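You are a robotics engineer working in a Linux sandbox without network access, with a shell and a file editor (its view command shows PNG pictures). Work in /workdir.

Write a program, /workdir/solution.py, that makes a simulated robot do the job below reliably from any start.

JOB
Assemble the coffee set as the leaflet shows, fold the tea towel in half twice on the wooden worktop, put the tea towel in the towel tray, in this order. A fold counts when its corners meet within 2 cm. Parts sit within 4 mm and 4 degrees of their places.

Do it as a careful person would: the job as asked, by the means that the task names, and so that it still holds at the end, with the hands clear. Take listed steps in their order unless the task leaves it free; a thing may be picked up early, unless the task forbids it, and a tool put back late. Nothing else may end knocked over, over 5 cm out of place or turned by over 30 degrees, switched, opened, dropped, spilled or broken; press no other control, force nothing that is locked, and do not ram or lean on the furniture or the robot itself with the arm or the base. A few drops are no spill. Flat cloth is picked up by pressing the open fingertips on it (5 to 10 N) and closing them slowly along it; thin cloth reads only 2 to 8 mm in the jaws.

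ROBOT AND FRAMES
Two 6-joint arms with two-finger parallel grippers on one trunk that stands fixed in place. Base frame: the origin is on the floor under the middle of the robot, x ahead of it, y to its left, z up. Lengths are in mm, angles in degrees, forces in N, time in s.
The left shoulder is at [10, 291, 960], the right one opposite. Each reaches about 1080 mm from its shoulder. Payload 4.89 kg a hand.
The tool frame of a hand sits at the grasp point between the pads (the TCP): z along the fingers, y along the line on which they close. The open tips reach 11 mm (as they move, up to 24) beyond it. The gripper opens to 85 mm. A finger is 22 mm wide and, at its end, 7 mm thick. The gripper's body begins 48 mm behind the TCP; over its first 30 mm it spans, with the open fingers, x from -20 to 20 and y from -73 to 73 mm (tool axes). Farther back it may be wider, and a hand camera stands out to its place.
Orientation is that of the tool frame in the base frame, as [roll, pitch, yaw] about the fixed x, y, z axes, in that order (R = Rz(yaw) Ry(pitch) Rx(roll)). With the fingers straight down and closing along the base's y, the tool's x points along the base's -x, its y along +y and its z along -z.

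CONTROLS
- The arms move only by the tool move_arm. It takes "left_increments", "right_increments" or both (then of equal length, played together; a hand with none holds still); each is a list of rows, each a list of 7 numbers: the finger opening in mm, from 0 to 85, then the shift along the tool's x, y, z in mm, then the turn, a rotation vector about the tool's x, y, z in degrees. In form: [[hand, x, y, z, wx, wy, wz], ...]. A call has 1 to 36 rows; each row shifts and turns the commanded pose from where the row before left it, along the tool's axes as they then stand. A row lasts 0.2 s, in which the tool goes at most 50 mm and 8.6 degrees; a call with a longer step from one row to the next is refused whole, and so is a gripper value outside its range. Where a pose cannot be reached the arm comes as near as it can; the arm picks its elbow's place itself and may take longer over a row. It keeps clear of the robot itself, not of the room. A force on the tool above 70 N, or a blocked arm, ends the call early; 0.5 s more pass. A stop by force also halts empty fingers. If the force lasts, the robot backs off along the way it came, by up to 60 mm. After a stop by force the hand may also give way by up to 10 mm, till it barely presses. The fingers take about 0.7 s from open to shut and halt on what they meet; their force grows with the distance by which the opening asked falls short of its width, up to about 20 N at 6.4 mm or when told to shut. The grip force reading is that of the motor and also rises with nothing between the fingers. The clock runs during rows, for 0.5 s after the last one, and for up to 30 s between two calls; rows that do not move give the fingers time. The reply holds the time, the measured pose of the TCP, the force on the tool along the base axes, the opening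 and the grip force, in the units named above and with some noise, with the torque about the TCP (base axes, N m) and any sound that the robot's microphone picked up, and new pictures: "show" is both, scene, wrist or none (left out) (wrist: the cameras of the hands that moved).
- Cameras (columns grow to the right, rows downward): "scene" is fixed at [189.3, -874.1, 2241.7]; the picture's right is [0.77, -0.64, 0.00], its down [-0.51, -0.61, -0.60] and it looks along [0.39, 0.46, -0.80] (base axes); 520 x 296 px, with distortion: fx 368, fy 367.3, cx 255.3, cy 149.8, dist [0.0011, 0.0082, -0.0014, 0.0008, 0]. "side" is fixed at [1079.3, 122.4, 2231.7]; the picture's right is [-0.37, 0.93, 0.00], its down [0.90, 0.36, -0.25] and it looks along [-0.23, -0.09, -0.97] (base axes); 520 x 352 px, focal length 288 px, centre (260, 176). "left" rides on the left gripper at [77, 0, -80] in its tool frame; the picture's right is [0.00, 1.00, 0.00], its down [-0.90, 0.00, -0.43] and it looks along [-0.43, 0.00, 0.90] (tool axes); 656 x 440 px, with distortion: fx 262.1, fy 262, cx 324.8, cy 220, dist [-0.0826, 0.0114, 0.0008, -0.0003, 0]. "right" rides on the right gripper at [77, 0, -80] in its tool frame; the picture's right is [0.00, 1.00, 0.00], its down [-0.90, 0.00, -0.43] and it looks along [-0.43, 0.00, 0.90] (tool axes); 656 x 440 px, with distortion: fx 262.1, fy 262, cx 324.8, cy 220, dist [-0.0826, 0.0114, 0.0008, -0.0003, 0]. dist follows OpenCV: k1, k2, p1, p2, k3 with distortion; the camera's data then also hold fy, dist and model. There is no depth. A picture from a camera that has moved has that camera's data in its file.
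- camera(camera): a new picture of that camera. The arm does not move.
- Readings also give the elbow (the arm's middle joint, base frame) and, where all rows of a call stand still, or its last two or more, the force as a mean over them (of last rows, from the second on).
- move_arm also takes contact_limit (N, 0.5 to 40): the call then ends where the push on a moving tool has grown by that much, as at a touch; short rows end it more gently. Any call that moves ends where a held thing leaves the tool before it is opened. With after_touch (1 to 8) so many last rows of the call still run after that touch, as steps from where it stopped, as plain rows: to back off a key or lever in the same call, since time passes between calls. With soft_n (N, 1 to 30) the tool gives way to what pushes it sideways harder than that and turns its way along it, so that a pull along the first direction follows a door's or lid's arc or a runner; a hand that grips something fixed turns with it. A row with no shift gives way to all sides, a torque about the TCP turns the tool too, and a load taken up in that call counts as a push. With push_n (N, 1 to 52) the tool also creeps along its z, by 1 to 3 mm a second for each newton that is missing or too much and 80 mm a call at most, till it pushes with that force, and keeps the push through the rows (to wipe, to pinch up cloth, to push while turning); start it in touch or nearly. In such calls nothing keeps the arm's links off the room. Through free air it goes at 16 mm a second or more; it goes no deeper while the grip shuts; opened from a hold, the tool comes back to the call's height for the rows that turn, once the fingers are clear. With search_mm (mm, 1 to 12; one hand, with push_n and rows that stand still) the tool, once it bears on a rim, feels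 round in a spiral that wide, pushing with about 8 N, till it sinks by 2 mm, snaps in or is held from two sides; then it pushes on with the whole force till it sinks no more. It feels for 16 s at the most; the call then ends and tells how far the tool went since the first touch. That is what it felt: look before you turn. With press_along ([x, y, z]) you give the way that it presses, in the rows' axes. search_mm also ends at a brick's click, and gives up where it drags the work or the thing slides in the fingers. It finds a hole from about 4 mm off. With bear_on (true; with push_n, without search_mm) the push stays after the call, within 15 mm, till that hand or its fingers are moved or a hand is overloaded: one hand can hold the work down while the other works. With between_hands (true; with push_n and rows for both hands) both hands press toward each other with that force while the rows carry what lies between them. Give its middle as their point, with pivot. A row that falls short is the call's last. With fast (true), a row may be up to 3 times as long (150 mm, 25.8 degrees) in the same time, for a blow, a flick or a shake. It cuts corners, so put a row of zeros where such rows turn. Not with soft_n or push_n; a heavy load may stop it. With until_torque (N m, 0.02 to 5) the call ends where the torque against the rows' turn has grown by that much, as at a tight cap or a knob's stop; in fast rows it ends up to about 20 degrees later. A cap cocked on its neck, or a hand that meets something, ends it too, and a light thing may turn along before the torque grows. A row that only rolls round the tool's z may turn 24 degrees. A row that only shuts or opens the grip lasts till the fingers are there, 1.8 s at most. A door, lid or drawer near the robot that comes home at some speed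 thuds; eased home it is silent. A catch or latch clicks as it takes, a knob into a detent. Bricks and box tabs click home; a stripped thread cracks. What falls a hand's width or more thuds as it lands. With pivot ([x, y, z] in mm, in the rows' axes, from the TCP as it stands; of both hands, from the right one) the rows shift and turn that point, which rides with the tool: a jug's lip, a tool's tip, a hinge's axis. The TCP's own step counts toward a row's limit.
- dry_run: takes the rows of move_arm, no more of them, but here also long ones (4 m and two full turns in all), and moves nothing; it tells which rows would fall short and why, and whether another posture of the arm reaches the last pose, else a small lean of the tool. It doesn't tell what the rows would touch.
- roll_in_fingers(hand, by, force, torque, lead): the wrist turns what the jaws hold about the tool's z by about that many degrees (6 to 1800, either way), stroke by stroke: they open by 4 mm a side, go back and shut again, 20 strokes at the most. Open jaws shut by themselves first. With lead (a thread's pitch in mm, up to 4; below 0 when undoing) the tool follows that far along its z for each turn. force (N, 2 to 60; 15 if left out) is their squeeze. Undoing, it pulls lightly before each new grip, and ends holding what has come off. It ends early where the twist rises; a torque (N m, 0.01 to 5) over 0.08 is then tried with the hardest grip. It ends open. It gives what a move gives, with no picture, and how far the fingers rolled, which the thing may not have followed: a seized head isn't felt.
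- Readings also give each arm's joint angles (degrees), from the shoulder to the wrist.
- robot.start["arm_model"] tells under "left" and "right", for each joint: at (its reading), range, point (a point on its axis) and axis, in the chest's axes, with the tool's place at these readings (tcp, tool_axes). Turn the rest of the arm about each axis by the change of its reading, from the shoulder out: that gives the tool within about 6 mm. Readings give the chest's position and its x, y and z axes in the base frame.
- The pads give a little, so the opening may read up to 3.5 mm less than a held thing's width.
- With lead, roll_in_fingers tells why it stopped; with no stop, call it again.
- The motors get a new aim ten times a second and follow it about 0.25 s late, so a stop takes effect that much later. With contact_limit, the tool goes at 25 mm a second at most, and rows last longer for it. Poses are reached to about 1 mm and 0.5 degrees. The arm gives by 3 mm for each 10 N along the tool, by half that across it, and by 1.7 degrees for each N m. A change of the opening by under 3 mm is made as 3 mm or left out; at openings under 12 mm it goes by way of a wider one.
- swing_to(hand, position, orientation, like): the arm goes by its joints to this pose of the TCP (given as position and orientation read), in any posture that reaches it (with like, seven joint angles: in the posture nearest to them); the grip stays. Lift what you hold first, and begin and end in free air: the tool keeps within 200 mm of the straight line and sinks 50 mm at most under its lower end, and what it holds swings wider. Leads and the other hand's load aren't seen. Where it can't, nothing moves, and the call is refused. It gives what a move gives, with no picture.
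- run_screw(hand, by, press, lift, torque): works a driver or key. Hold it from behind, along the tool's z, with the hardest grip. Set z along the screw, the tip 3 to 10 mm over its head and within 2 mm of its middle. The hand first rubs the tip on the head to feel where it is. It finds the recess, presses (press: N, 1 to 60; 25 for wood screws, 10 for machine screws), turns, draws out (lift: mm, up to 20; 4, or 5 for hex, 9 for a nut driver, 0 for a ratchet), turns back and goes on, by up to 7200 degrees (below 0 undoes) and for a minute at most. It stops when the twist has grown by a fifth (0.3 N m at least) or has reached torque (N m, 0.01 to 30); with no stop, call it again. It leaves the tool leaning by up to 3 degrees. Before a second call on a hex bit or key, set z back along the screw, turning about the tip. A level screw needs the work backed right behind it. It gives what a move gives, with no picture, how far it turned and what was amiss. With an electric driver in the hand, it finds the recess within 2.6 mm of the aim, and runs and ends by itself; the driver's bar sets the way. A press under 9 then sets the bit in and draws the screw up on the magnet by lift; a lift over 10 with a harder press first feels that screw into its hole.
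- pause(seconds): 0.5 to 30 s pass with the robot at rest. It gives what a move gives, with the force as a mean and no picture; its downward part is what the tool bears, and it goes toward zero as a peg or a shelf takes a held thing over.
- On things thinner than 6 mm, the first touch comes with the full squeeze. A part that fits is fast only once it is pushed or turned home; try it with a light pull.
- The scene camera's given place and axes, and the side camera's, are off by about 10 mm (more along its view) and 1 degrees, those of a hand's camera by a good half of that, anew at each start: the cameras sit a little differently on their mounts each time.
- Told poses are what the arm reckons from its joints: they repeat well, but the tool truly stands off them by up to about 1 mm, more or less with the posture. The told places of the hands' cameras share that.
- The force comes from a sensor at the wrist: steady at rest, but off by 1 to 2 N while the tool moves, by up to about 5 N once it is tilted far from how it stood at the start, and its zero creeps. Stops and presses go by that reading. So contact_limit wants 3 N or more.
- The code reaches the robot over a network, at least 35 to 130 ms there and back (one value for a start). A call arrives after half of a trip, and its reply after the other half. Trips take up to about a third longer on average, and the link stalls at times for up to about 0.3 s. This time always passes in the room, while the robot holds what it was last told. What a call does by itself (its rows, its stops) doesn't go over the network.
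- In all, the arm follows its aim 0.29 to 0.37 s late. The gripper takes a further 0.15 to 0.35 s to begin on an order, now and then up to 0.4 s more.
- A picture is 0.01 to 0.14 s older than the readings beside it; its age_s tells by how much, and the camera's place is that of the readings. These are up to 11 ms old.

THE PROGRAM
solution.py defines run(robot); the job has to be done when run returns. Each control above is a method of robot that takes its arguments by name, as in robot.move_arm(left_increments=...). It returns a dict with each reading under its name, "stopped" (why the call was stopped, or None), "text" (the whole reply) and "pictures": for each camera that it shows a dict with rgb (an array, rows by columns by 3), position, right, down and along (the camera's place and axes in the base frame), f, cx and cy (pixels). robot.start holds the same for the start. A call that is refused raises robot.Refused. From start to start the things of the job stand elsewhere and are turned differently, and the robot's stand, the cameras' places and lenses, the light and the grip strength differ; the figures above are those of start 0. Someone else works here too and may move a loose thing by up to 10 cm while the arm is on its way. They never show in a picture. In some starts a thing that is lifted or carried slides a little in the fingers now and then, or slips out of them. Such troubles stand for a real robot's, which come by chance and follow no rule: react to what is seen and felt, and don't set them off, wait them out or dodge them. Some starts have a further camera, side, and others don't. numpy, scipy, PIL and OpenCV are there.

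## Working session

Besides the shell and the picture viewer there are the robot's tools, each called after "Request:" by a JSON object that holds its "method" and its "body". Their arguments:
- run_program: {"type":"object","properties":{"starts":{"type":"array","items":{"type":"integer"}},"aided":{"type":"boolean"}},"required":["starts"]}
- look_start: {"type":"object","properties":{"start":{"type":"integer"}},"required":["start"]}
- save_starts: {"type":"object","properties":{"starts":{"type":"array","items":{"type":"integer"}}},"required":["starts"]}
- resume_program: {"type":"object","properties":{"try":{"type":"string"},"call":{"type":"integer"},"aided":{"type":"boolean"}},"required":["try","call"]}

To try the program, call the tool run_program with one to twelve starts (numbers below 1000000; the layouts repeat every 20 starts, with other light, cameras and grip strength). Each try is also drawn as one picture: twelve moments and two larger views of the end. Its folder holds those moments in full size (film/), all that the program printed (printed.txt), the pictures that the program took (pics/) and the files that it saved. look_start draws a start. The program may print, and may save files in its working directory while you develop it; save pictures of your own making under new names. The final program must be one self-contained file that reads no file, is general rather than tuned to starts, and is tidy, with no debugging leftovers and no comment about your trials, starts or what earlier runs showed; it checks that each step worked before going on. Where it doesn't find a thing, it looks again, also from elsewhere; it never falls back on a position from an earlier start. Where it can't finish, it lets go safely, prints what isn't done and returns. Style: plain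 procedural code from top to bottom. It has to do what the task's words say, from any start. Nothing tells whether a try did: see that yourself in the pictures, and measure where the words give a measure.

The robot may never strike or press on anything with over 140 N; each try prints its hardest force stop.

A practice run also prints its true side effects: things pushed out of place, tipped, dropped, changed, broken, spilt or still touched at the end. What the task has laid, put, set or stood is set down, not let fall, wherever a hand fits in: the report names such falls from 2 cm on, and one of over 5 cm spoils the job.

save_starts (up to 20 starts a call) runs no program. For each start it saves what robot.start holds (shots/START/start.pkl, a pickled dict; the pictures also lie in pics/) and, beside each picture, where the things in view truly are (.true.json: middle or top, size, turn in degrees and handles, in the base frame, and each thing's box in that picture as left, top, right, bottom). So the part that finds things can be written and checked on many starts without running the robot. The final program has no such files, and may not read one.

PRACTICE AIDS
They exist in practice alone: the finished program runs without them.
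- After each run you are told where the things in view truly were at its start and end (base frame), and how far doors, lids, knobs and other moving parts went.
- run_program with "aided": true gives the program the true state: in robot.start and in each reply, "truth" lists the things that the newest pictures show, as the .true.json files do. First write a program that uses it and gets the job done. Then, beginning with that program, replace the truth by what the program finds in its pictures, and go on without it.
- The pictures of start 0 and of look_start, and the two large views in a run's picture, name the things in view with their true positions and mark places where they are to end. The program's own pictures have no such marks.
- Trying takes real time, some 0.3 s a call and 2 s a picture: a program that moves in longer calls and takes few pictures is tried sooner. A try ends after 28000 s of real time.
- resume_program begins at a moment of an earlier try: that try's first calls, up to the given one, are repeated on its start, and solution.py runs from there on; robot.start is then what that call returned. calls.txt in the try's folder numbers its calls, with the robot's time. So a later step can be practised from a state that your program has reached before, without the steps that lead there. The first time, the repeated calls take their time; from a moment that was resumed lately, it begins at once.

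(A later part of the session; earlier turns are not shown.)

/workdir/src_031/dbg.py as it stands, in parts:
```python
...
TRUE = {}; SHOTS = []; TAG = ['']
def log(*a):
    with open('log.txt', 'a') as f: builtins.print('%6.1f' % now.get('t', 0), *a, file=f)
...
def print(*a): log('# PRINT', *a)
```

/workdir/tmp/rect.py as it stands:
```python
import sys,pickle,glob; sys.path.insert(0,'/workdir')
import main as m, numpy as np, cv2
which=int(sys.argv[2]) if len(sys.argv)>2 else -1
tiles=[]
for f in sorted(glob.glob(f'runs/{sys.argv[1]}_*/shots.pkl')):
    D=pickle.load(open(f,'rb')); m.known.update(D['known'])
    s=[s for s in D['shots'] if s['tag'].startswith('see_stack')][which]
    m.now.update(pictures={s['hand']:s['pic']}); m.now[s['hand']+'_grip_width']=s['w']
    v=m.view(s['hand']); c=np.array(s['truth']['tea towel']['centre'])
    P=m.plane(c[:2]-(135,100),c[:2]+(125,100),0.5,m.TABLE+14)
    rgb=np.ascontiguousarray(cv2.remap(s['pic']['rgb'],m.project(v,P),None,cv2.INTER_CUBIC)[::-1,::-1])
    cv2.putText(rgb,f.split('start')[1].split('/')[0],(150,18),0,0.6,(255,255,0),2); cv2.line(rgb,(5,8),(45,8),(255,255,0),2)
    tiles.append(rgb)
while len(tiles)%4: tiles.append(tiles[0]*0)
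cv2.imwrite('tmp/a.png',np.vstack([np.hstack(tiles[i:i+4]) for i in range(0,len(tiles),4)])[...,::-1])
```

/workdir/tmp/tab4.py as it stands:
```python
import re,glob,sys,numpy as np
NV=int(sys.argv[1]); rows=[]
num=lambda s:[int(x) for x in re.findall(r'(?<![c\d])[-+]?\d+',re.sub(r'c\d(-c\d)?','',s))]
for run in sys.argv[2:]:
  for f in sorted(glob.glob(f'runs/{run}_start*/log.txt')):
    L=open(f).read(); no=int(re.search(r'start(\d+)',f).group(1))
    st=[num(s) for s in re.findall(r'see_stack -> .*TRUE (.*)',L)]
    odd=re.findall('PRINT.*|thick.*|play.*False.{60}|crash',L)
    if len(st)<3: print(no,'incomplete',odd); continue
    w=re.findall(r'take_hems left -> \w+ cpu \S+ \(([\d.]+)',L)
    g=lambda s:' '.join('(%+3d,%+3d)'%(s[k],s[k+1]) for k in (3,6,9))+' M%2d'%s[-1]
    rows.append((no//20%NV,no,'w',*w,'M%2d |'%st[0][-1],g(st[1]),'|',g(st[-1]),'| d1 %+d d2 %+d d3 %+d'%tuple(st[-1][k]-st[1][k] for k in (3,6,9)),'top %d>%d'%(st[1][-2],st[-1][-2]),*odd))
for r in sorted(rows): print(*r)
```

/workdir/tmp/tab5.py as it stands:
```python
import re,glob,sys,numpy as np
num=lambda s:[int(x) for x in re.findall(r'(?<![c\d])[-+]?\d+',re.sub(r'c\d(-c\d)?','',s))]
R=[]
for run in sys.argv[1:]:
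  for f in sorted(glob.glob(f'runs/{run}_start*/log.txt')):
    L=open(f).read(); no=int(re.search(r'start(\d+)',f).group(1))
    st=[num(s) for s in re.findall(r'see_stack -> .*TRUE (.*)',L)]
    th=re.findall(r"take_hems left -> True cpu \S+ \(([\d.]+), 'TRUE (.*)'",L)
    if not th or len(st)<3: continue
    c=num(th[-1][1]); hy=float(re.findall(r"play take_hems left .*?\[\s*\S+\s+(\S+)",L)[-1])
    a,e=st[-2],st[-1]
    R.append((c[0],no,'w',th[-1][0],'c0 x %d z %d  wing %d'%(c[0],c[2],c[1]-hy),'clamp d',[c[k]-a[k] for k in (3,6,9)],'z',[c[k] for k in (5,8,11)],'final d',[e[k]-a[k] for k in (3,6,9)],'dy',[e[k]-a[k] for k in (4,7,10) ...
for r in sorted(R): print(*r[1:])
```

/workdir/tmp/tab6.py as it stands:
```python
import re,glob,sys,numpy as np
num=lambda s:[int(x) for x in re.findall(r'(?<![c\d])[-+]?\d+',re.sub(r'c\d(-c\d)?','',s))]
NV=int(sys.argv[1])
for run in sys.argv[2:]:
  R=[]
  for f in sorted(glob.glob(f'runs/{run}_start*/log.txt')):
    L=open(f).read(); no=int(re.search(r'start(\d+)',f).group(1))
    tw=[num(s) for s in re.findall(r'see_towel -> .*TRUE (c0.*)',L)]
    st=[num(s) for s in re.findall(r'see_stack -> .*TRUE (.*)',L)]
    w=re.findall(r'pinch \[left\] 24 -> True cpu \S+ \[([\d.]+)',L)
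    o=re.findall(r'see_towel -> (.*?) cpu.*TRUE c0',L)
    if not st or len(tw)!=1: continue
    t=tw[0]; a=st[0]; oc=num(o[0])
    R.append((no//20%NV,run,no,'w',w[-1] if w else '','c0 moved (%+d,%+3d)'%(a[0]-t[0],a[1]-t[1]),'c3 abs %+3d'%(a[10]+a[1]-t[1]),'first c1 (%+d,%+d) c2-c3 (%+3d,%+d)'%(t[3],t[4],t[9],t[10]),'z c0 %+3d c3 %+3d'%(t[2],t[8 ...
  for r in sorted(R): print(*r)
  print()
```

Request:
{"method": "run_program", "body": {"starts": [2060,2062,2066,2075,2080,2082,2086,2095,2100,2102,2106,2115], "aided": true}}

```text
start 2060: the program ran to its end; ended at 201 s after 60 calls; force stops 0; side effects: none; picture: runs/063_start2060/film.png
truly, at the start (base frame, mm): serving board middle [790.0, -372.0, 916.0], turned -84.0 degrees; tasting glass middle [705.0, -215.0, 945.0], turned 51.0 degrees; filter saucer middle [912.0, -424.0, 919.0], turned -157.0 degrees; filter chamber middle [664.0, -522.0, 936.0], turned 176.0 degrees; filter press middle [765.0, -549.0, 930.0], turned -149.0 degrees; filter lid middle [666.0, -414.0, 923.0], turned 2.0 degrees; milk pot middle [814.0, -162.0, 932.0], turned -63.0 degrees; tea towel middle [883.0, 91.0, 911.0], its own corners [[720.0, -110.0, 911.0], [1021.0, -120.0, 911.0], [1039.0, 283.0, 911.0], [738.0, 292.0, 911.0]], 100% lying open; wooden worktop top [890.0, -9.0, 910.0], turned -90.0 degrees; towel tray top [823.0, 460.0, 914.0], turned -91.0 degrees
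truly, at the end (base frame, mm): serving board middle [790.0, -372.0, 916.0], turned -84.0 degrees; tasting glass middle [705.0, -215.0, 945.0], turned 51.0 degrees; filter saucer middle [912.0, -424.0, 919.0], turned -157.0 degrees; filter chamber middle [664.0, -522.0, 936.0], turned 176.0 degrees; filter press middle [765.0, -549.0, 930.0], turned -149.0 degrees; filter lid middle [666.0, -414.0, 923.0], turned 2.0 degrees; milk pot middle [814.0, -162.0, 932.0], turned -63.0 degrees; tea towel middle [817.0, 465.0, 919.0], its own corners [[713.0, 537.0, 915.0], [716.0, 532.0, 925.0], [715.0, 530.0, 925.0], [723.0, 528.0, 930.0]], 26% lying open; wooden worktop top [890.0, -9.0, 910.0], turned -90.0 degrees; towel tray top [823.0, 460.0, 914.0], turned -91.0 degrees
truly, parts that move: top sink unit drawer slides from 0 (shut) to 475 (open) mm: 0 at the start, 0 to 0 on the way, 0 at the end; second sink unit drawer slides from 0 (shut) to 475 (open) mm: 0 at the start, 0 to 0 on the way, 0 at the end; third sink unit drawer slides from 0 (shut) to 475 (open) mm: 0 at the start, 0 to 0 on the way, 0 at the end; tap lever turns from 0 (shut) to 40 (open) degrees: 0 at the start, 0 to 0 on the way, 0 at the end; tap spout turns from 0 (shut) to 60 (open) degrees: 0 at the start, 0 to 0 on the way, 0 at the end

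start 2062: the program ran to its end; ended at 199 s after 60 calls; force stops 0; side effects: none; picture: runs/063_start2062/film.png
truly, at the start (base frame, mm): serving board middle [737.0, -395.0, 916.0], turned -85.0 degrees; tasting glass middle [905.0, -456.0, 945.0], turned 89.0 degrees; filter saucer middle [837.0, -570.0, 919.0], turned -160.0 degrees; filter chamber middle [891.0, -311.0, 936.0], turned -90.0 degrees; filter press middle [638.0, -535.0, 930.0], turned -180.0 degrees; filter lid middle [624.0, -246.0, 923.0], turned 11.0 degrees; milk pot middle [862.0, -215.0, 932.0], turned -155.0 degrees; tea towel middle [817.0, 44.0, 911.0], its own corners [[659.0, -161.0, 911.0], [961.0, -163.0, 911.0], [968.0, 240.0, 911.0], [667.0, 241.0, 911.0]], 100% lying open; wooden worktop top [890.0, -59.0, 910.0], turned -90.0 degrees; towel tray top [803.0, 401.0, 914.0], turned -89.0 degrees
truly, at the end (base frame, mm): serving board middle [737.0, -395.0, 916.0], turned -85.0 degrees; tasting glass middle [905.0, -456.0, 945.0], turned 89.0 degrees; filter saucer middle [837.0, -570.0, 919.0], turned -160.0 degrees; filter chamber middle [891.0, -311.0, 936.0], turned -90.0 degrees; filter press middle [638.0, -535.0, 930.0], turned -180.0 degrees; filter lid middle [624.0, -246.0, 923.0], turned 11.0 degrees; milk pot middle [862.0, -215.0, 932.0], turned -155.0 degrees; tea towel middle [801.0, 404.0, 919.0], its own corners [[693.0, 464.0, 915.0], [698.0, 460.0, 924.0], [696.0, 468.0, 923.0], [705.0, 468.0, 931.0]], 27% lying open; wooden worktop top [890.0, -59.0, 910.0], turned -90.0 degrees; towel tray top [803.0, 401.0, 914.0], turned -89.0 degrees; towel tray middle [803.0, 401.0, 925.0], turned -89.0 degrees
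truly, parts that move: top sink unit drawer slides from 0 (shut) to 475 (open) mm: 0 at the start, 0 to 0 on the way, 0 at the end; tap spout turns from 0 (shut) to 60 (open) degrees: 0 at the start, 0 to 0 on the way, 0 at the end; second sink unit drawer slides from 0 (shut) to 475 (open) mm: 0 at the start, 0 to 0 on the way, 0 at the end; third sink unit drawer slides from 0 (shut) to 475 (open) mm: 0 at the start, 0 to 0 on the way, 0 at the end

start 2066: the program ran to its end; ended at 204 s after 60 calls; force stops 0; side effects: none; picture: runs/063_start2066/film.png
truly, at the start (base frame, mm): serving board middle [795.0, -364.0, 916.0], turned -99.0 degrees; tasting glass middle [906.0, -289.0, 945.0], turned -164.0 degrees; filter saucer middle [816.0, -512.0, 919.0], turned 9.0 degrees; filter chamber middle [808.0, -159.0, 936.0], turned 131.0 degrees; filter press middle [692.0, -501.0, 931.0], turned 27.0 degrees; filter lid middle [898.0, -374.0, 923.0], turned -174.0 degrees; milk pot middle [658.0, -427.0, 932.0], turned -5.0 degrees; tea towel middle [870.0, 101.0, 911.0], its own corners [[712.0, -104.0, 911.0], [1013.0, -107.0, 911.0], [1022.0, 296.0, 911.0], [721.0, 298.0, 911.0]], 100% lying open; wooden worktop top [890.0, -9.0, 910.0], turned -90.0 degrees; towel tray top [762.0, 459.0, 914.0], turned -91.0 degrees
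truly, at the end (base frame, mm): serving board middle [795.0, -364.0, 916.0], turned -99.0 degrees; tasting glass middle [906.0, -289.0, 945.0], turned -164.0 degrees; filter saucer middle [816.0, -512.0, 919.0], turned 9.0 degrees; filter chamber middle [808.0, -159.0, 936.0], turned 131.0 degrees; filter press middle [692.0, -501.0, 931.0], turned 27.0 degrees; filter lid middle [898.0, -374.0, 923.0], turned -174.0 degrees; milk pot middle [658.0, -427.0, 932.0], turned -5.0 degrees; tea towel middle [760.0, 460.0, 919.0], its own corners [[659.0, 533.0, 915.0], [665.0, 527.0, 926.0], [662.0, 533.0, 927.0], [668.0, 530.0, 932.0]], 26% lying open; wooden worktop top [890.0, -9.0, 910.0], turned -90.0 degrees; towel tray top [762.0, 459.0, 914.0], turned -91.0 degrees; towel tray middle [762.0, 459.0, 925.0], turned -91.0 degrees
truly, parts that move: top sink unit drawer slides from 0 (shut) to 475 (open) mm: 0 at the start, 0 to 0 on the way, 0 at the end; second sink unit drawer slides from 0 (shut) to 475 (open) mm: 0 at the start, 0 to 0 on the way, 0 at the end; third sink unit drawer slides from 0 (shut) to 475 (open) mm: 0 at the start, 0 to 0 on the way, 0 at the end

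start 2075: the program ran to its end; ended at 209 s after 64 calls; force stops 0; side effects: none; picture: runs/063_start2075/film.png
truly, at the start (base frame, mm): serving board middle [884.0, -240.0, 916.0], turned 105.0 degrees; tasting glass middle [661.0, -336.0, 945.0], turned 40.0 degrees; filter saucer middle [879.0, -547.0, 919.0], turned -64.0 degrees; filter chamber middle [902.0, -427.0, 936.0], turned -100.0 degrees; filter press middle [779.0, -416.0, 930.0], turned -161.0 degrees; filter lid middle [757.0, -214.0, 923.0], turned 54.0 degrees; milk pot middle [671.0, -425.0, 932.0], turned 17.0 degrees; tea towel middle [870.0, 101.0, 911.0], its own corners [[712.0, -104.0, 911.0], [1013.0, -107.0, 911.0], [1022.0, 296.0, 911.0], [721.0, 298.0, 911.0]], 100% lying open; wooden worktop top [890.0, -9.0, 910.0], turned -90.0 degrees; towel tray top [777.0, 450.0, 914.0], turned -93.0 degrees
truly, at the end (base frame, mm): serving board middle [884.0, -240.0, 916.0], turned 105.0 degrees; tasting glass middle [661.0, -336.0, 945.0], turned 40.0 degrees; filter saucer middle [879.0, -547.0, 919.0], turned -64.0 degrees; filter chamber middle [902.0, -427.0, 936.0], turned -100.0 degrees; filter press middle [779.0, -416.0, 930.0], turned -161.0 degrees; filter lid middle [757.0, -214.0, 923.0], turned 54.0 degrees; milk pot middle [671.0, -425.0, 932.0], turned 17.0 degrees; tea towel middle [770.0, 456.0, 919.0], its own corners [[676.0, 528.0, 915.0], [673.0, 524.0, 925.0], [675.0, 531.0, 924.0], [682.0, 527.0, 929.0]], 27% lying open; wooden worktop top [890.0, -9.0, 910.0], turned -90.0 degrees; towel tray top [777.0, 450.0, 914.0], turned -93.0 degrees; towel tray middle [777.0, 450.0, 925.0], turned -93.0 degrees
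truly, parts that move: top sink unit drawer slides from 0 (shut) to 475 (open) mm: 0 at the start, 0 to 0 on the way, 0 at the end; second sink unit drawer slides from 0 (shut) to 475 (open) mm: 0 at the start, 0 to 0 on the way, 0 at the end; third sink unit drawer slides from 0 (shut) to 475 (open) mm: 0 at the start, 0 to 0 on the way, 0 at the end

start 2080: the program ran to its end; ended at 198 s after 60 calls; force stops 0; side effects: none; picture: runs/063_start2080/film.png
truly, at the start (base frame, mm): serving board middle [790.0, -372.0, 916.0], turned -84.0 degrees; tasting glass middle [705.0, -215.0, 945.0], turned 51.0 degrees; filter saucer middle [912.0, -424.0, 919.0], turned -157.0 degrees; filter chamber middle [664.0, -522.0, 936.0], turned 176.0 degrees; filter press middle [765.0, -549.0, 930.0], turned -149.0 degrees; filter lid middle [666.0, -414.0, 923.0], turned 2.0 degrees; milk pot middle [814.0, -162.0, 932.0], turned -63.0 degrees; tea towel middle [883.0, 91.0, 911.0], its own corners [[720.0, -110.0, 911.0], [1021.0, -120.0, 911.0], [1039.0, 283.0, 911.0], [738.0, 292.0, 911.0]], 100% lying open; wooden worktop top [890.0, -9.0, 910.0], turned -90.0 degrees; towel tray top [823.0, 460.0, 914.0], turned -91.0 degrees
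truly, at the end (base frame, mm): serving board middle [790.0, -372.0, 916.0], turned -84.0 degrees; tasting glass middle [705.0, -215.0, 945.0], turned 51.0 degrees; filter saucer middle [912.0, -424.0, 919.0], turned -157.0 degrees; filter chamber middle [664.0, -522.0, 936.0], turned 176.0 degrees; filter press middle [765.0, -549.0, 930.0], turned -149.0 degrees; filter lid middle [666.0, -414.0, 923.0], turned 2.0 degrees; milk pot middle [814.0, -162.0, 932.0], turned -63.0 degrees; tea towel middle [820.0, 464.0, 919.0], its own corners [[723.0, 539.0, 915.0], [728.0, 533.0, 926.0], [718.0, 533.0, 926.0], [726.0, 534.0, 931.0]], 26% lying open; wooden worktop top [890.0, -9.0, 910.0], turned -90.0 degrees; towel tray top [823.0, 460.0, 914.0], turned -91.0 degrees
truly, parts that move: top sink unit drawer slides from 0 (shut) to 475 (open) mm: 0 at the start, 0 to 0 on the way, 0 at the end; second sink unit drawer slides from 0 (shut) to 475 (open) mm: 0 at the start, 0 to 0 on the way, 0 at the end; third sink unit drawer slides from 0 (shut) to 475 (open) mm: 0 at the start, 0 to 0 on the way, 0 at the end; tap lever turns from 0 (shut) to 40 (open) degrees: 0 at the start, 0 to 0 on the way, 0 at the end; tap spout turns from 0 (shut) to 60 (open) degrees: 0 at the start, 0 to 0 on the way, 0 at the end

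start 2082: the program ran to its end; ended at 204 s after 60 calls; force stops 0; side effects: none; picture: runs/063_start2082/film.png
truly, at the start (base frame, mm): serving board middle [737.0, -395.0, 916.0], turned -85.0 degrees; tasting glass middle [905.0, -456.0, 945.0], turned 89.0 degrees; filter saucer middle [837.0, -570.0, 919.0], turned -160.0 degrees; filter chamber middle [891.0, -311.0, 936.0], turned -90.0 degrees; filter press middle [638.0, -535.0, 930.0], turned -180.0 degrees; filter lid middle [624.0, -246.0, 923.0], turned 11.0 degrees; milk pot middle [862.0, -215.0, 932.0], turned -155.0 degrees; tea towel middle [817.0, 44.0, 911.0], its own corners [[659.0, -161.0, 911.0], [961.0, -163.0, 911.0], [968.0, 240.0, 911.0], [667.0, 241.0, 911.0]], 100% lying open; wooden worktop top [890.0, -59.0, 910.0], turned -90.0 degrees; towel tray top [803.0, 401.0, 914.0], turned -89.0 degrees
truly, at the end (base frame, mm): serving board middle [737.0, -395.0, 916.0], turned -85.0 degrees; tasting glass middle [905.0, -456.0, 945.0], turned 89.0 degrees; filter saucer middle [837.0, -570.0, 919.0], turned -160.0 degrees; filter chamber middle [891.0, -311.0, 936.0], turned -90.0 degrees; filter press middle [638.0, -535.0, 930.0], turned -180.0 degrees; filter lid middle [624.0, -246.0, 923.0], turned 11.0 degrees; milk pot middle [862.0, -215.0, 932.0], turned -155.0 degrees; tea towel middle [798.0, 408.0, 919.0], its own corners [[695.0, 454.0, 915.0], [703.0, 461.0, 930.0], [697.0, 472.0, 932.0], [702.0, 472.0, 940.0]], 26% lying open; wooden worktop top [890.0, -59.0, 910.0], turned -90.0 degrees; towel tray top [803.0, 401.0, 914.0], turned -89.0 degrees; towel tray middle [803.0, 401.0, 925.0], turned -89.0 degrees
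truly, parts that move: top sink unit drawer slides from 0 (shut) to 475 (open) mm: 0 at the start, 0 to 0 on the way, 0 at the end; tap spout turns from 0 (shut) to 60 (open) degrees: 0 at the start, 0 to 0 on the way, 0 at the end; second sink unit drawer slides from 0 (shut) to 475 (open) mm: 0 at the start, 0 to 0 on the way, 0 at the end; third sink unit drawer slides from 0 (shut) to 475 (open) mm: 0 at the start, 0 to 0 on the way, 0 at the end

start 2086: the program ran to its end; ended at 198 s after 62 calls; force stops 0; side effects: none; picture: runs/063_start2086/film.png
truly, at the start (base frame, mm): serving board middle [795.0, -364.0, 916.0], turned -99.0 degrees; tasting glass middle [906.0, -289.0, 945.0], turned -164.0 degrees; filter saucer middle [816.0, -512.0, 919.0], turned 9.0 degrees; filter chamber middle [808.0, -159.0, 936.0], turned 131.0 degrees; filter press middle [692.0, -501.0, 931.0], turned 27.0 degrees; filter lid middle [898.0, -374.0, 923.0], turned -174.0 degrees; milk pot middle [658.0, -427.0, 932.0], turned -5.0 degrees; tea towel middle [870.0, 101.0, 911.0], its own corners [[712.0, -104.0, 911.0], [1013.0, -107.0, 911.0], [1022.0, 296.0, 911.0], [721.0, 298.0, 911.0]], 100% lying open; wooden worktop top [890.0, -9.0, 910.0], turned -90.0 degrees; towel tray top [762.0, 459.0, 914.0], turned -91.0 degrees
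truly, at the end (base frame, mm): serving board middle [795.0, -364.0, 916.0], turned -99.0 degrees; tasting glass middle [906.0, -289.0, 945.0], turned -164.0 degrees; filter saucer middle [816.0, -512.0, 919.0], turned 9.0 degrees; filter chamber middle [808.0, -159.0, 936.0], turned 131.0 degrees; filter press middle [692.0, -501.0, 931.0], turned 27.0 degrees; filter lid middle [898.0, -374.0, 923.0], turned -174.0 degrees; milk pot middle [658.0, -427.0, 932.0], turned -5.0 degrees; tea towel middle [760.0, 459.0, 921.0], its own corners [[665.0, 512.0, 915.0], [675.0, 517.0, 919.0], [660.0, 522.0, 915.0], [672.0, 533.0, 922.0]], 25% lying open; wooden worktop top [890.0, -9.0, 910.0], turned -90.0 degrees; towel tray top [762.0, 459.0, 914.0], turned -91.0 degrees; towel tray middle [762.0, 459.0, 925.0], turned -91.0 degrees
truly, parts that move: second sink unit drawer slides from 0 (shut) to 475 (open) mm: 0 at the start, 0 to 0 on the way, 0 at the end; top sink unit drawer slides from 0 (shut) to 475 (open) mm: 0 at the start, 0 to 0 on the way, 0 at the end; third sink unit drawer slides from 0 (shut) to 475 (open) mm: 0 at the start, 0 to 0 on the way, 0 at the end

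start 2095: the program ran to its end; ended at 208 s after 61 calls; force stops 0; side effects: none; picture: runs/063_start2095/film.png
truly, at the start (base frame, mm): serving board middle [884.0, -240.0, 916.0], turned 105.0 degrees; tasting glass middle [661.0, -336.0, 945.0], turned 40.0 degrees; filter saucer middle [879.0, -547.0, 919.0], turned -64.0 degrees; filter chamber middle [902.0, -427.0, 936.0], turned -100.0 degrees; filter press middle [779.0, -416.0, 930.0], turned -161.0 degrees; filter lid middle [757.0, -214.0, 923.0], turned 54.0 degrees; milk pot middle [671.0, -425.0, 932.0], turned 17.0 degrees; tea towel middle [870.0, 101.0, 911.0], its own corners [[712.0, -104.0, 911.0], [1013.0, -107.0, 911.0], [1022.0, 296.0, 911.0], [721.0, 298.0, 911.0]], 100% lying open; wooden worktop top [890.0, -9.0, 910.0], turned -90.0 degrees; towel tray top [777.0, 450.0, 914.0], turned -93.0 degrees
truly, at the end (base frame, mm): serving board middle [884.0, -240.0, 916.0], turned 105.0 degrees; tasting glass middle [661.0, -336.0, 945.0], turned 40.0 degrees; filter saucer middle [879.0, -547.0, 919.0], turned -64.0 degrees; filter chamber middle [902.0, -427.0, 936.0], turned -100.0 degrees; filter press middle [779.0, -416.0, 930.0], turned -161.0 degrees; filter lid middle [757.0, -214.0, 923.0], turned 54.0 degrees; milk pot middle [671.0, -425.0, 932.0], turned 17.0 degrees; tea towel middle [775.0, 459.0, 921.0], its own corners [[675.0, 522.0, 915.0], [684.0, 522.0, 925.0], [673.0, 527.0, 924.0], [686.0, 530.0, 933.0]], 26% lying open; wooden worktop top [890.0, -9.0, 910.0], turned -90.0 degrees; towel tray top [777.0, 450.0, 914.0], turned -93.0 degrees; towel tray middle [777.0, 450.0, 925.0], turned -93.0 degrees
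truly, parts that move: top sink unit drawer slides from 0 (shut) to 475 (open) mm: 0 at the start, 0 to 0 on the way, 0 at the end; second sink unit drawer slides from 0 (shut) to 475 (open) mm: 0 at the start, 0 to 0 on the way, 0 at the end; third sink unit drawer slides from 0 (shut) to 475 (open) mm: 0 at the start, 0 to 0 on the way, 0 at the end

start 2100: the program ran to its end; ended at 198 s after 60 calls; force stops 0; side effects: none; picture: runs/063_start2100/film.png
truly, at the start (base frame, mm): serving board middle [790.0, -372.0, 916.0], turned -84.0 degrees; tasting glass middle [705.0, -215.0, 945.0], turned 51.0 degrees; filter saucer middle [912.0, -424.0, 919.0], turned -157.0 degrees; filter chamber middle [664.0, -522.0, 936.0], turned 176.0 degrees; filter press middle [765.0, -549.0, 930.0], turned -149.0 degrees; filter lid middle [666.0, -414.0, 923.0], turned 2.0 degrees; milk pot middle [814.0, -162.0, 932.0], turned -63.0 degrees; tea towel middle [883.0, 91.0, 911.0], its own corners [[720.0, -110.0, 911.0], [1021.0, -120.0, 911.0], [1039.0, 283.0, 911.0], [738.0, 292.0, 911.0]], 100% lying open; wooden worktop top [890.0, -9.0, 910.0], turned -90.0 degrees; towel tray top [823.0, 460.0, 914.0], turned -91.0 degrees
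truly, at the end (base frame, mm): serving board middle [790.0, -372.0, 916.0], turned -84.0 degrees; tasting glass middle [705.0, -215.0, 945.0], turned 51.0 degrees; filter saucer middle [912.0, -424.0, 919.0], turned -157.0 degrees; filter chamber middle [664.0, -522.0, 936.0], turned 176.0 degrees; filter press middle [765.0, -549.0, 930.0], turned -149.0 degrees; filter lid middle [666.0, -414.0, 923.0], turned 2.0 degrees; milk pot middle [814.0, -162.0, 932.0], turned -63.0 degrees; tea towel middle [825.0, 460.0, 919.0], its own corners [[726.0, 532.0, 915.0], [732.0, 531.0, 924.0], [727.0, 534.0, 924.0], [734.0, 533.0, 932.0]], 26% lying open; wooden worktop top [890.0, -9.0, 910.0], turned -90.0 degrees; towel tray top [823.0, 460.0, 914.0], turned -91.0 degrees
truly, parts that move: top sink unit drawer slides from 0 (shut) to 475 (open) mm: 0 at the start, 0 to 0 on the way, 0 at the end; second sink unit drawer slides from 0 (shut) to 475 (open) mm: 0 at the start, 0 to 0 on the way, 0 at the end; third sink unit drawer slides from 0 (shut) to 475 (open) mm: 0 at the start, 0 to 0 on the way, 0 at the end; tap lever turns from 0 (shut) to 40 (open) degrees: 0 at the start, 0 to 0 on the way, 0 at the end; tap spout turns from 0 (shut) to 60 (open) degrees: 0 at the start, 0 to 0 on the way, 0 at the end

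start 2102: the program ran to its end; ended at 213 s after 63 calls; force stops 0; side effects: none; picture: runs/063_start2102/film.png
truly, at the start (base frame, mm): serving board middle [737.0, -395.0, 916.0], turned -85.0 degrees; tasting glass middle [905.0, -456.0, 945.0], turned 89.0 degrees; filter saucer middle [837.0, -570.0, 919.0], turned -160.0 degrees; filter chamber middle [891.0, -311.0, 936.0], turned -90.0 degrees; filter press middle [638.0, -535.0, 930.0], turned -180.0 degrees; filter lid middle [624.0, -246.0, 923.0], turned 11.0 degrees; milk pot middle [862.0, -215.0, 932.0], turned -155.0 degrees; tea towel middle [817.0, 44.0, 911.0], its own corners [[659.0, -161.0, 911.0], [961.0, -163.0, 911.0], [968.0, 240.0, 911.0], [667.0, 241.0, 911.0]], 100% lying open; wooden worktop top [890.0, -59.0, 910.0], turned -90.0 degrees; towel tray top [803.0, 401.0, 914.0], turned -89.0 degrees
truly, at the end (base frame, mm): serving board middle [737.0, -395.0, 916.0], turned -85.0 degrees; tasting glass middle [905.0, -456.0, 945.0], turned 89.0 degrees; filter saucer middle [837.0, -570.0, 919.0], turned -160.0 degrees; filter chamber middle [891.0, -311.0, 936.0], turned -90.0 degrees; filter press middle [638.0, -535.0, 930.0], turned -180.0 degrees; filter lid middle [624.0, -246.0, 923.0], turned 11.0 degrees; milk pot middle [862.0, -215.0, 932.0], turned -155.0 degrees; tea towel middle [798.0, 408.0, 919.0], its own corners [[727.0, 425.0, 915.0], [695.0, 467.0, 922.0], [697.0, 468.0, 923.0], [702.0, 467.0, 932.0]], 26% lying open; wooden worktop top [890.0, -59.0, 910.0], turned -90.0 degrees; towel tray top [803.0, 401.0, 914.0], turned -89.0 degrees; towel tray middle [803.0, 401.0, 925.0], turned -89.0 degrees
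truly, parts that move: top sink unit drawer slides from 0 (shut) to 475 (open) mm: 0 at the start, 0 to 0 on the way, 0 at the end; tap spout turns from 0 (shut) to 60 (open) degrees: 0 at the start, 0 to 0 on the way, 0 at the end; second sink unit drawer slides from 0 (shut) to 475 (open) mm: 0 at the start, 0 to 0 on the way, 0 at the end; third sink unit drawer slides from 0 (shut) to 475 (open) mm: 0 at the start, 0 to 0 on the way, 0 at the end

start 2106: the program ran to its end; ended at 201 s after 60 calls; force stops 0; side effects: none; picture: runs/063_start2106/film.png
truly, at the start (base frame, mm): serving board middle [795.0, -364.0, 916.0], turned -99.0 degrees; tasting glass middle [906.0, -289.0, 945.0], turned -164.0 degrees; filter saucer middle [816.0, -512.0, 919.0], turned 9.0 degrees; filter chamber middle [808.0, -159.0, 936.0], turned 131.0 degrees; filter press middle [692.0, -501.0, 931.0], turned 27.0 degrees; filter lid middle [898.0, -374.0, 923.0], turned -174.0 degrees; milk pot middle [658.0, -427.0, 932.0], turned -5.0 degrees; tea towel middle [870.0, 101.0, 911.0], its own corners [[712.0, -104.0, 911.0], [1013.0, -107.0, 911.0], [1022.0, 296.0, 911.0], [721.0, 298.0, 911.0]], 100% lying open; wooden worktop top [890.0, -9.0, 910.0], turned -90.0 degrees; towel tray top [762.0, 459.0, 914.0], turned -91.0 degrees
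truly, at the end (base frame, mm): serving board middle [795.0, -364.0, 916.0], turned -99.0 degrees; tasting glass middle [906.0, -289.0, 945.0], turned -164.0 degrees; filter saucer middle [816.0, -512.0, 919.0], turned 9.0 degrees; filter chamber middle [808.0, -159.0, 936.0], turned 131.0 degrees; filter press middle [692.0, -501.0, 931.0], turned 27.0 degrees; filter lid middle [898.0, -374.0, 923.0], turned -174.0 degrees; milk pot middle [658.0, -427.0, 932.0], turned -5.0 degrees; tea towel middle [761.0, 468.0, 919.0], its own corners [[652.0, 537.0, 915.0], [657.0, 528.0, 926.0], [662.0, 529.0, 929.0], [668.0, 527.0, 930.0]], 26% lying open; wooden worktop top [890.0, -9.0, 910.0], turned -90.0 degrees; towel tray top [762.0, 459.0, 914.0], turned -91.0 degrees; towel tray middle [762.0, 459.0, 925.0], turned -91.0 degrees
truly, parts that move: top sink unit drawer slides from 0 (shut) to 475 (open) mm: 0 at the start, 0 to 0 on the way, 0 at the end; second sink unit drawer slides from 0 (shut) to 475 (open) mm: 0 at the start, 0 to 0 on the way, 0 at the end; third sink unit drawer slides from 0 (shut) to 475 (open) mm: 0 at the start, 0 to 0 on the way, 0 at the end

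start 2115: the program ran to its end; ended at 199 s after 62 calls; force stops 0; side effects: none; picture: runs/063_start2115/film.png
truly, at the start (base frame, mm): serving board middle [884.0, -240.0, 916.0], turned 105.0 degrees; tasting glass middle [661.0, -336.0, 945.0], turned 40.0 degrees; filter saucer middle [879.0, -547.0, 919.0], turned -64.0 degrees; filter chamber middle [902.0, -427.0, 936.0], turned -100.0 degrees; filter press middle [779.0, -416.0, 930.0], turned -161.0 degrees; filter lid middle [757.0, -214.0, 923.0], turned 54.0 degrees; milk pot middle [671.0, -425.0, 932.0], turned 17.0 degrees; tea towel middle [870.0, 101.0, 911.0], its own corners [[712.0, -104.0, 911.0], [1013.0, -107.0, 911.0], [1022.0, 296.0, 911.0], [721.0, 298.0, 911.0]], 100% lying open; wooden worktop top [890.0, -9.0, 910.0], turned -90.0 degrees; towel tray top [777.0, 450.0, 914.0], turned -93.0 degrees
truly, at the end (base frame, mm): serving board middle [884.0, -240.0, 916.0], turned 105.0 degrees; tasting glass middle [661.0, -336.0, 945.0], turned 40.0 degrees; filter saucer middle [879.0, -547.0, 919.0], turned -64.0 degrees; filter chamber middle [902.0, -427.0, 936.0], turned -100.0 degrees; filter press middle [779.0, -416.0, 930.0], turned -161.0 degrees; filter lid middle [757.0, -214.0, 923.0], turned 54.0 degrees; milk pot middle [671.0, -425.0, 932.0], turned 17.0 degrees; tea towel middle [772.0, 455.0, 918.0], its own corners [[667.0, 524.0, 915.0], [673.0, 518.0, 926.0], [676.0, 530.0, 926.0], [684.0, 527.0, 932.0]], 27% lying open; wooden worktop top [890.0, -9.0, 910.0], turned -90.0 degrees; towel tray top [777.0, 450.0, 914.0], turned -93.0 degrees; towel tray middle [777.0, 450.0, 925.0], turned -93.0 degrees
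truly, parts that move: top sink unit drawer slides from 0 (shut) to 475 (open) mm: 0 at the start, 0 to 0 on the way, 0 at the end; second sink unit drawer slides from 0 (shut) to 475 (open) mm: 0 at the start, 0 to 0 on the way, 0 at the end; third sink unit drawer slides from 0 (shut) to 475 (open) mm: 0 at the start, 0 to 0 on the way, 0 at the end
```

```bash
cd /workdir; python3 tmp/tab4.py 3 063; python3 tmp/tab6.py 3 063; python3 tmp/tab5.py 063; python3 tmp/rect.py 063 -1; cp tmp/a.png tmp/b.png; python3 tmp/rect.py 063 -4
```

```text
0 2100 w 3.6 M14 | ( +2, -5) (-12, -2) ( -7, -5) M14 | ( +6, -1) ( +1, +2) ( +8, +1) M 8 | d1 +4 d2 +13 d3 +15 top 18>22
0 2102 w 4.0 M 8 | ( +3, -8) ( +6, -3) ( +8, -5) M 9 | (-32,+42) (-30,+43) (-25,+42) M53 | d1 -35 d2 -36 d3 -33 top 20>25
0 2106 w 4.0 M 6 | ( +4, -9) ( +5, -8) ( +6,-13) M14 | ( +5, -9) (+10, -8) (+16,-10) M19 | d1 +1 d2 +5 d3 +10 top 22>24
0 2115 w 4.1 M10 | ( +5, -7) ( +6, +5) ( +9, +0) M12 | ( +6, -6) ( +9, +6) (+17, +3) M17 | d1 +1 d2 +3 d3 +8 top 19>23 thick ['left'] 4.1
1 2060 w 3.5 M 9 | ( +3, -5) ( -1, -7) ( +1,-12) M12 | ( +3, -5) ( +2, -7) (+10, -9) M13 | d1 +0 d2 +3 d3 +9 top 26>29
1 2062 w 3.6 M10 | ( +2, -7) ( -2, +3) ( +1, +0) M11 | ( +5, -4) ( +3, +4) (+12, +4) M13 | d1 +3 d2 +5 d3 +11 top 22>24
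1 2066 w 3.6 M 9 | ( +2, -9) ( -5, -3) ( -4, -8) M 9 | ( +6, -6) ( +3, +0) ( +9, -3) M 9 | d1 +4 d2 +8 d3 +13 top 23>24
1 2075 w 3.5 M10 | ( +4, -3) ( +4, +5) ( +8, +0) M 8 | ( -3, -4) ( -1, +3) ( +6, -1) M 9 | d1 -7 d2 -5 d3 -2 top 19>23
2 2080 w 3.5 M 9 | ( +2, -7) (-11, -8) ( -5, -9) M14 | ( +5, -6) ( -5, -6) ( +3, -5) M10 | d1 +3 d2 +6 d3 +8 top 23>26
2 2082 w 3.5 M17 | (+10,-12) ( +2, +3) ( -2, -2) M17 | ( +8, +7) ( +2,+18) ( +7,+18) M19 | d1 -2 d2 +0 d3 +9 top 23>30
2 2086 w 3.2 M16 | ( +3, +3) (-13,+10) ( -4,+17) M17 | (+10, +5) ( -5,+10) ( +7,+21) M22 | d1 +7 d2 +8 d3 +11 top 19>27
2 2095 w 5.1 M15 | ( +3, -1) (-12, +1) ( -3, +3) M15 | ( +9, +0) ( -2, +5) (+11, +8) M14 | d1 +6 d2 +10 d3 +14 top 22>25 thick ['left'] 7.1 thick ['left'] 5.1
0 063 2100 w 2.1 c0 moved (+5, +7) c3 abs  -2 first c1 (+6,+2) c2-c3 ( -1,-2) z c0 -10 c3  -1 crease r +7 l +9 | fold y  +2 -12  -9 x  -2  -4  -1
0 063 2102 w 3.2 c0 moved (+7,-10) c3 abs  -4 first c1 (+6,+2) c2-c3 ( -1,-2) z c0 -12 c3  -1 crease r +4 l +6 | fold y  +3  +6  +6 x  -1  -5  -1
0 063 2106 w 2.5 c0 moved (+5, -9) c3 abs  -5 first c1 (+0,+4) c2-c3 ( -2,-1) z c0 -18 c3  -2 crease r +6 l +7 | fold y  +5  +5  +4 x  -1  -2  +4
0 063 2115 w 2.4 c0 moved (+4, -7) c3 abs  +1 first c1 (+5,+2) c2-c3 ( -5,-2) z c0  -9 c3  -2 crease r +8 l +9 | fold y  +6  +6  +8 x  +2  -8  -4
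1 063 2060 w 2.3 c0 moved (+5, -4) c3 abs  -4 first c1 (+5,+3) c2-c3 ( -1,+0) z c0 -12 c3  -4 crease r +6 l +8 | fold y  +4  +0  +0 x  -3  +1  +5
1 063 2062 w 2.0 c0 moved (+4, -2) c3 abs  -2 first c1 (+7,+2) c2-c3 ( -2,-2) z c0 -10 c3  -4 crease r +7 l +8 | fold y  +4  -1  +0 x  +1  -8  -5
1 063 2066 w 2.0 c0 moved (+0, +6) c3 abs  +1 first c1 (+10,+3) c2-c3 ( -2,-1) z c0  -5 c3  -4 crease r +8 l +8 | fold y  +3  -5  -5 x  -1  -6  -2
1 063 2075 w 2.6 c0 moved (+4, -8) c3 abs  -1 first c1 (+3,+3) c2-c3 ( -7,-2) z c0  -7 c3  -5 crease r +9 l +9 | fold y  +4  +5  +7 x  -1  -9  -3
2 063 2080 w 2.5 c0 moved (+2, +2) c3 abs  -4 first c1 (+7,+4) c2-c3 ( -3,-2) z c0 -11 c3  -4 crease r +8 l +7 | fold y  +3  -5  -6 x  -1  -1  +2
2 063 2082 w 2.6 c0 moved (+4, -2) c3 abs  -4 first c1 (+5,+3) c2-c3 ( -3,-2) z c0  -9 c3  -3 crease r +7 l +8 | fold y +11  +4  -2 x  +8  -7  -3
2 063 2086 w 2.8 c0 moved (+5, -1) c3 abs  -5 first c1 (+5,+4) c2-c3 ( -7,-1) z c0  -6 c3 -12 crease r +11 l +11 | fold y  +4  -8  -4 x  -6  -8 -16
2 063 2095 w 2.7 c0 moved (+5, -5) c3 abs  -8 first c1 (+5,+3) c2-c3 ( -3,-2) z c0  -8 c3  -2 crease r +7 l +6 | fold y  +4 -11  -3 x  -4  -5  -7

2106 w 4.0 c0 x -33 z -7  wing 62 clamp d [-1, -1, -1] z [8, 10, 14] final d [1, 5, 10] dy [0, 0, 3] M 14 19
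2115 w 4.1 c0 x -32 z -12  wing 51 clamp d [-4, -4, -4] z [-1, -2, 7] final d [1, 3, 8] dy [1, 1, 3] M 12 17
2060 w 3.5 c0 x -31 z -6  wing 61 clamp d [-1, -1, -1] z [6, 6, 13] final d [0, 3, 9] dy [0, 0, 3] M 12 13
2075 w 3.5 c0 x -26 z -20  wing 45 clamp d [-9, -9, -10] z [-5, -5, 5] final d [-7, -5, -2] dy [-1, -2, -1] M 8 9
2082 w 3.5 c0 x -26 z -15  wing 53 clamp d [-5, -5, -5] z [0, -5, 4] final d [-2, 0, 9] dy [19, 15, 20] M 17 19
2062 w 3.6 c0 x -23 z -7  wing 53 clamp d [-1, -1, -1] z [4, 2, 13] final d [3, 5, 11] dy [3, 1, 4] M 11 13
2080 w 3.5 c0 x -21 z -2  wing 66 clamp d [0, 0, 0] z [10, 8, 16] final d [3, 6, 8] dy [1, 2, 4] M 14 10
2095 w 5.1 c0 x -21 z -5  wing 58 clamp d [-1, -2, -1] z [6, 1, 13] final d [6, 10, 14] dy [1, 4, 5] M 15 14
2066 w 3.6 c0 x -20 z -2  wing 63 clamp d [1, 0, 1] z [11, 12, 17] final d [4, 8, 13] dy [3, 3, 5] M 9 9
2100 w 3.6 c0 x -16 z 0  wing 59 clamp d [1, 1, 1] z [11, 10, 16] final d [4, 13, 15] dy [4, 4, 6] M 14 8
2086 w 3.2 c0 x -14 z -4  wing 43 clamp d [-1, 2, -1] z [2, -9, 4] final d [7, 8, 11] dy [2, 0, 4] M 17 22
2102 w 4.0 c0 x 1 z -27  wing 39 clamp d [-35, -35, -38] z [-10, -8, 2] final d [-35, -36, -33] dy [50, 46, 47] M 9 53
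```

```bash
cd /workdir; cat > tmp/tab7.py <<'EOF'
import re,glob,sys,numpy as np
num=lambda s:[int(x) for x in re.findall(r'(?<![c\d])[-+]?\d+',re.sub(r'c\d(-c\d)?','',s))]
R=[]
for run in sys.argv[1:]:
  for f in sorted(glob.glob(f'runs/{run}_start*/log.txt')):
    L=open(f).read(); no=int(re.search(r'start(\d+)',f).group(1))
    E=float(re.search(r'find_front_edge -> (\S+)',L).group(1))
    S=re.findall(r'see_stack -> (.*) cpu.*TRUE (.*)',L); o=np.array(num(S[1][0])).reshape(4,2); a=num(S[1][1])
    th=re.findall(r"take_hems left -> \w+ cpu \S+ \(([\d.]+), 'TRUE (.*)'",L)[0]; c=num(th[1])
    over=30 if run<'062' else 28
    shift=E-over-o[::3,0].mean(); out=a[0]+min(0,a[3],a[6],a[9])
    R.append((a[0]+shift,no,'pred c0 %d'%(a[0]+shift),'obs %d z %d'%(c[0],c[2]),'c1 obs-pred %+d'%(c[0]+c[3]-a[0]-a[3]-shift),'w',th[0],'est corner-true outermost %+d'%(o[3,0]-E-out),'crease-hem corner %+d'%(o[0,0]-o[3,0]),'far-c0 %d %d'%(o[2,0]-E-a[0],o[1,0]-E-a[0]),'outermost-c0',out-a[0]))
for r in sorted(R): print(*r[1:])
EOF
python3 tmp/tab7.py 058 061 062 063
```

```text
2102 pred c0 -38 obs 1 z -27 c1 obs-pred +4 w 4.0 est corner-true outermost +2 crease-hem corner +16 far-c0 194 217 outermost-c0 0
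2022 pred c0 -36 obs -19 z -23 c1 obs-pred -1 w 4.0 est corner-true outermost +3 crease-hem corner +11 far-c0 204 214 outermost-c0 0
2115 pred c0 -36 obs -32 z -12 c1 obs-pred +0 w 4.1 est corner-true outermost +2 crease-hem corner +13 far-c0 198 216 outermost-c0 0
2002 pred c0 -35 obs -30 z -14 c1 obs-pred +0 w 3.6 est corner-true outermost +3 crease-hem corner +9 far-c0 199 215 outermost-c0 0
2075 pred c0 -35 obs -26 z -20 c1 obs-pred +0 w 3.5 est corner-true outermost +0 crease-hem corner +14 far-c0 195 216 outermost-c0 0
2006 pred c0 -34 obs -32 z -11 c1 obs-pred +0 w 3.6 est corner-true outermost +1 crease-hem corner +11 far-c0 195 211 outermost-c0 0
2106 pred c0 -34 obs -33 z -7 c1 obs-pred +0 w 4.0 est corner-true outermost -5 crease-hem corner +23 far-c0 196 215 outermost-c0 0
990 pred c0 -33 obs -24 z -20 c1 obs-pred -2 w 4.0 est corner-true outermost +2 crease-hem corner +2 far-c0 196 207 outermost-c0 0
2055 pred c0 -33 obs -31 z -8 c1 obs-pred +0 w 4.2 est corner-true outermost +1 crease-hem corner +8 far-c0 195 213 outermost-c0 0
2040 pred c0 -32 obs -30 z -8 c1 obs-pred +0 w 3.6 est corner-true outermost +1 crease-hem corner +7 far-c0 199 209 outermost-c0 0
2060 pred c0 -32 obs -31 z -6 c1 obs-pred +0 w 3.5 est corner-true outermost -1 crease-hem corner +13 far-c0 195 210 outermost-c0 -1
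2082 pred c0 -32 obs -26 z -15 c1 obs-pred +1 w 3.5 est corner-true outermost +1 crease-hem corner +11 far-c0 192 207 outermost-c0 -2
802 pred c0 -32 obs -27 z -12 c1 obs-pred -1 w 4.1 est corner-true outermost +0 crease-hem corner +4 far-c0 197 209 outermost-c0 0
961 pred c0 -32 obs -29 z -9 c1 obs-pred +0 w 3.7 est corner-true outermost +1 crease-hem corner +2 far-c0 196 208 outermost-c0 0
2015 pred c0 -31 obs -30 z -8 c1 obs-pred +0 w 3.6 est corner-true outermost +0 crease-hem corner +7 far-c0 196 210 outermost-c0 0
989 pred c0 -30 obs -28 z -4 c1 obs-pred +0 w 3.6 est corner-true outermost +2 crease-hem corner -1 far-c0 195 205 outermost-c0 -1
2000 pred c0 -30 obs -27 z -12 c1 obs-pred +0 w 3.5 est corner-true outermost -2 crease-hem corner +9 far-c0 198 205 outermost-c0 0
786 pred c0 -29 obs -27 z -7 c1 obs-pred +0 w 3.5 est corner-true outermost +0 crease-hem corner -1 far-c0 199 207 outermost-c0 0
782 pred c0 -29 obs -28 z -6 c1 obs-pred -1 w 4.0 est corner-true outermost -1 crease-hem corner +0 far-c0 198 206 outermost-c0 0
806 pred c0 -28 obs -27 z -4 c1 obs-pred +0 w 3.6 est corner-true outermost -2 crease-hem corner +1 far-c0 197 207 outermost-c0 0
820 pred c0 -28 obs -24 z -15 c1 obs-pred -2 w 4.4 est corner-true outermost +0 crease-hem corner -3 far-c0 195 204 outermost-c0 0
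965 pred c0 -28 obs -27 z -6 c1 obs-pred +0 w 3.6 est corner-true outermost -2 crease-hem corner +1 far-c0 196 205 outermost-c0 0
972 pred c0 -28 obs -26 z -6 c1 obs-pred +1 w 3.6 est corner-true outermost -4 crease-hem corner +13 far-c0 190 204 outermost-c0 -4
2062 pred c0 -25 obs -23 z -7 c1 obs-pred +1 w 3.6 est corner-true outermost -2 crease-hem corner +3 far-c0 195 205 outermost-c0 -2
979 pred c0 -25 obs -23 z -4 c1 obs-pred +0 w 4.0 est corner-true outermost -3 crease-hem corner +2 far-c0 195 202 outermost-c0 -3
997 pred c0 -24 obs -23 z -5 c1 obs-pred +0 w 3.7 est corner-true outermost -3 crease-hem corner -1 far-c0 194 195 outermost-c0 -2
2095 pred c0 -23 obs -21 z -5 c1 obs-pred +1 w 5.1 est corner-true outermost +0 crease-hem corner +15 far-c0 188 203 outermost-c0 -12
826 pred c0 -23 obs -22 z -2 c1 obs-pred +1 w 3.5 est corner-true outermost -2 crease-hem corner -6 far-c0 189 196 outermost-c0 -2
971 pred c0 -23 obs -21 z -4 c1 obs-pred +0 w 3.4 est corner-true outermost -1 crease-hem corner +6 far-c0 189 200 outermost-c0 -9
2080 pred c0 -21 obs -21 z -2 c1 obs-pred +0 w 3.5 est corner-true outermost +0 crease-hem corner +9 far-c0 190 197 outermost-c0 -11
822 pred c0 -20 obs -19 z -1 c1 obs-pred +1 w 3.6 est corner-true outermost -3 crease-hem corner -2 far-c0 193 195 outermost-c0 -6
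2066 pred c0 -20 obs -20 z -2 c1 obs-pred +1 w 3.6 est corner-true outermost -3 crease-hem corner +0 far-c0 192 196 outermost-c0 -5
2035 pred c0 -19 obs -19 z -3 c1 obs-pred +0 w 3.6 est corner-true outermost -3 crease-hem corner +5 far-c0 190 193 outermost-c0 -8
2046 pred c0 -19 obs -19 z -2 c1 obs-pred +0 w 3.2 est corner-true outermost -3 crease-hem corner +5 far-c0 192 197 outermost-c0 -8
800 pred c0 -18 obs -16 z -4 c1 obs-pred +0 w 3.2 est corner-true outermost -2 crease-hem corner +4 far-c0 190 196 outermost-c0 -12
968 pred c0 -18 obs -15 z -3 c1 obs-pred +2 w 3.3 est corner-true outermost -2 crease-hem corner +0 far-c0 193 198 outermost-c0 -10
2100 pred c0 -17 obs -16 z 0 c1 obs-pred +2 w 3.6 est corner-true outermost -1 crease-hem corner +4 far-c0 187 193 outermost-c0 -12
987 pred c0 -16 obs -15 z -3 c1 obs-pred +0 w 3.5 est corner-true outermost -1 crease-hem corner -10 far-c0 183 190 outermost-c0 -8
2026 pred c0 -15 obs -15 z -1 c1 obs-pred +0 w 3.5 est corner-true outermost -3 crease-hem corner +1 far-c0 189 193 outermost-c0 -10
2086 pred c0 -15 obs -14 z -4 c1 obs-pred +0 w 3.2 est corner-true outermost -2 crease-hem corner +5 far-c0 187 198 outermost-c0 -13
2020 pred c0 -15 obs -14 z 0 c1 obs-pred +1 w 3.6 est corner-true outermost -1 crease-hem corner -4 far-c0 192 192 outermost-c0 -10
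983 pred c0 -14 obs -13 z -1 c1 obs-pred +1 w 4.1 est corner-true outermost -1 crease-hem corner -7 far-c0 180 166 outermost-c0 -11
2042 pred c0 -14 obs -14 z 0 c1 obs-pred +1 w 3.1 est corner-true outermost -3 crease-hem corner -1 far-c0 192 191 outermost-c0 -10
993 pred c0 -13 obs -13 z 0 c1 obs-pred +0 w 2.3 est corner-true outermost -31 crease-hem corner +29 far-c0 194 207 outermost-c0 0
780 pred c0 -10 obs -10 z 0 c1 obs-pred +0 w 3.2 est corner-true outermost -2 crease-hem corner -1 far-c0 189 188 outermost-c0 -17
```

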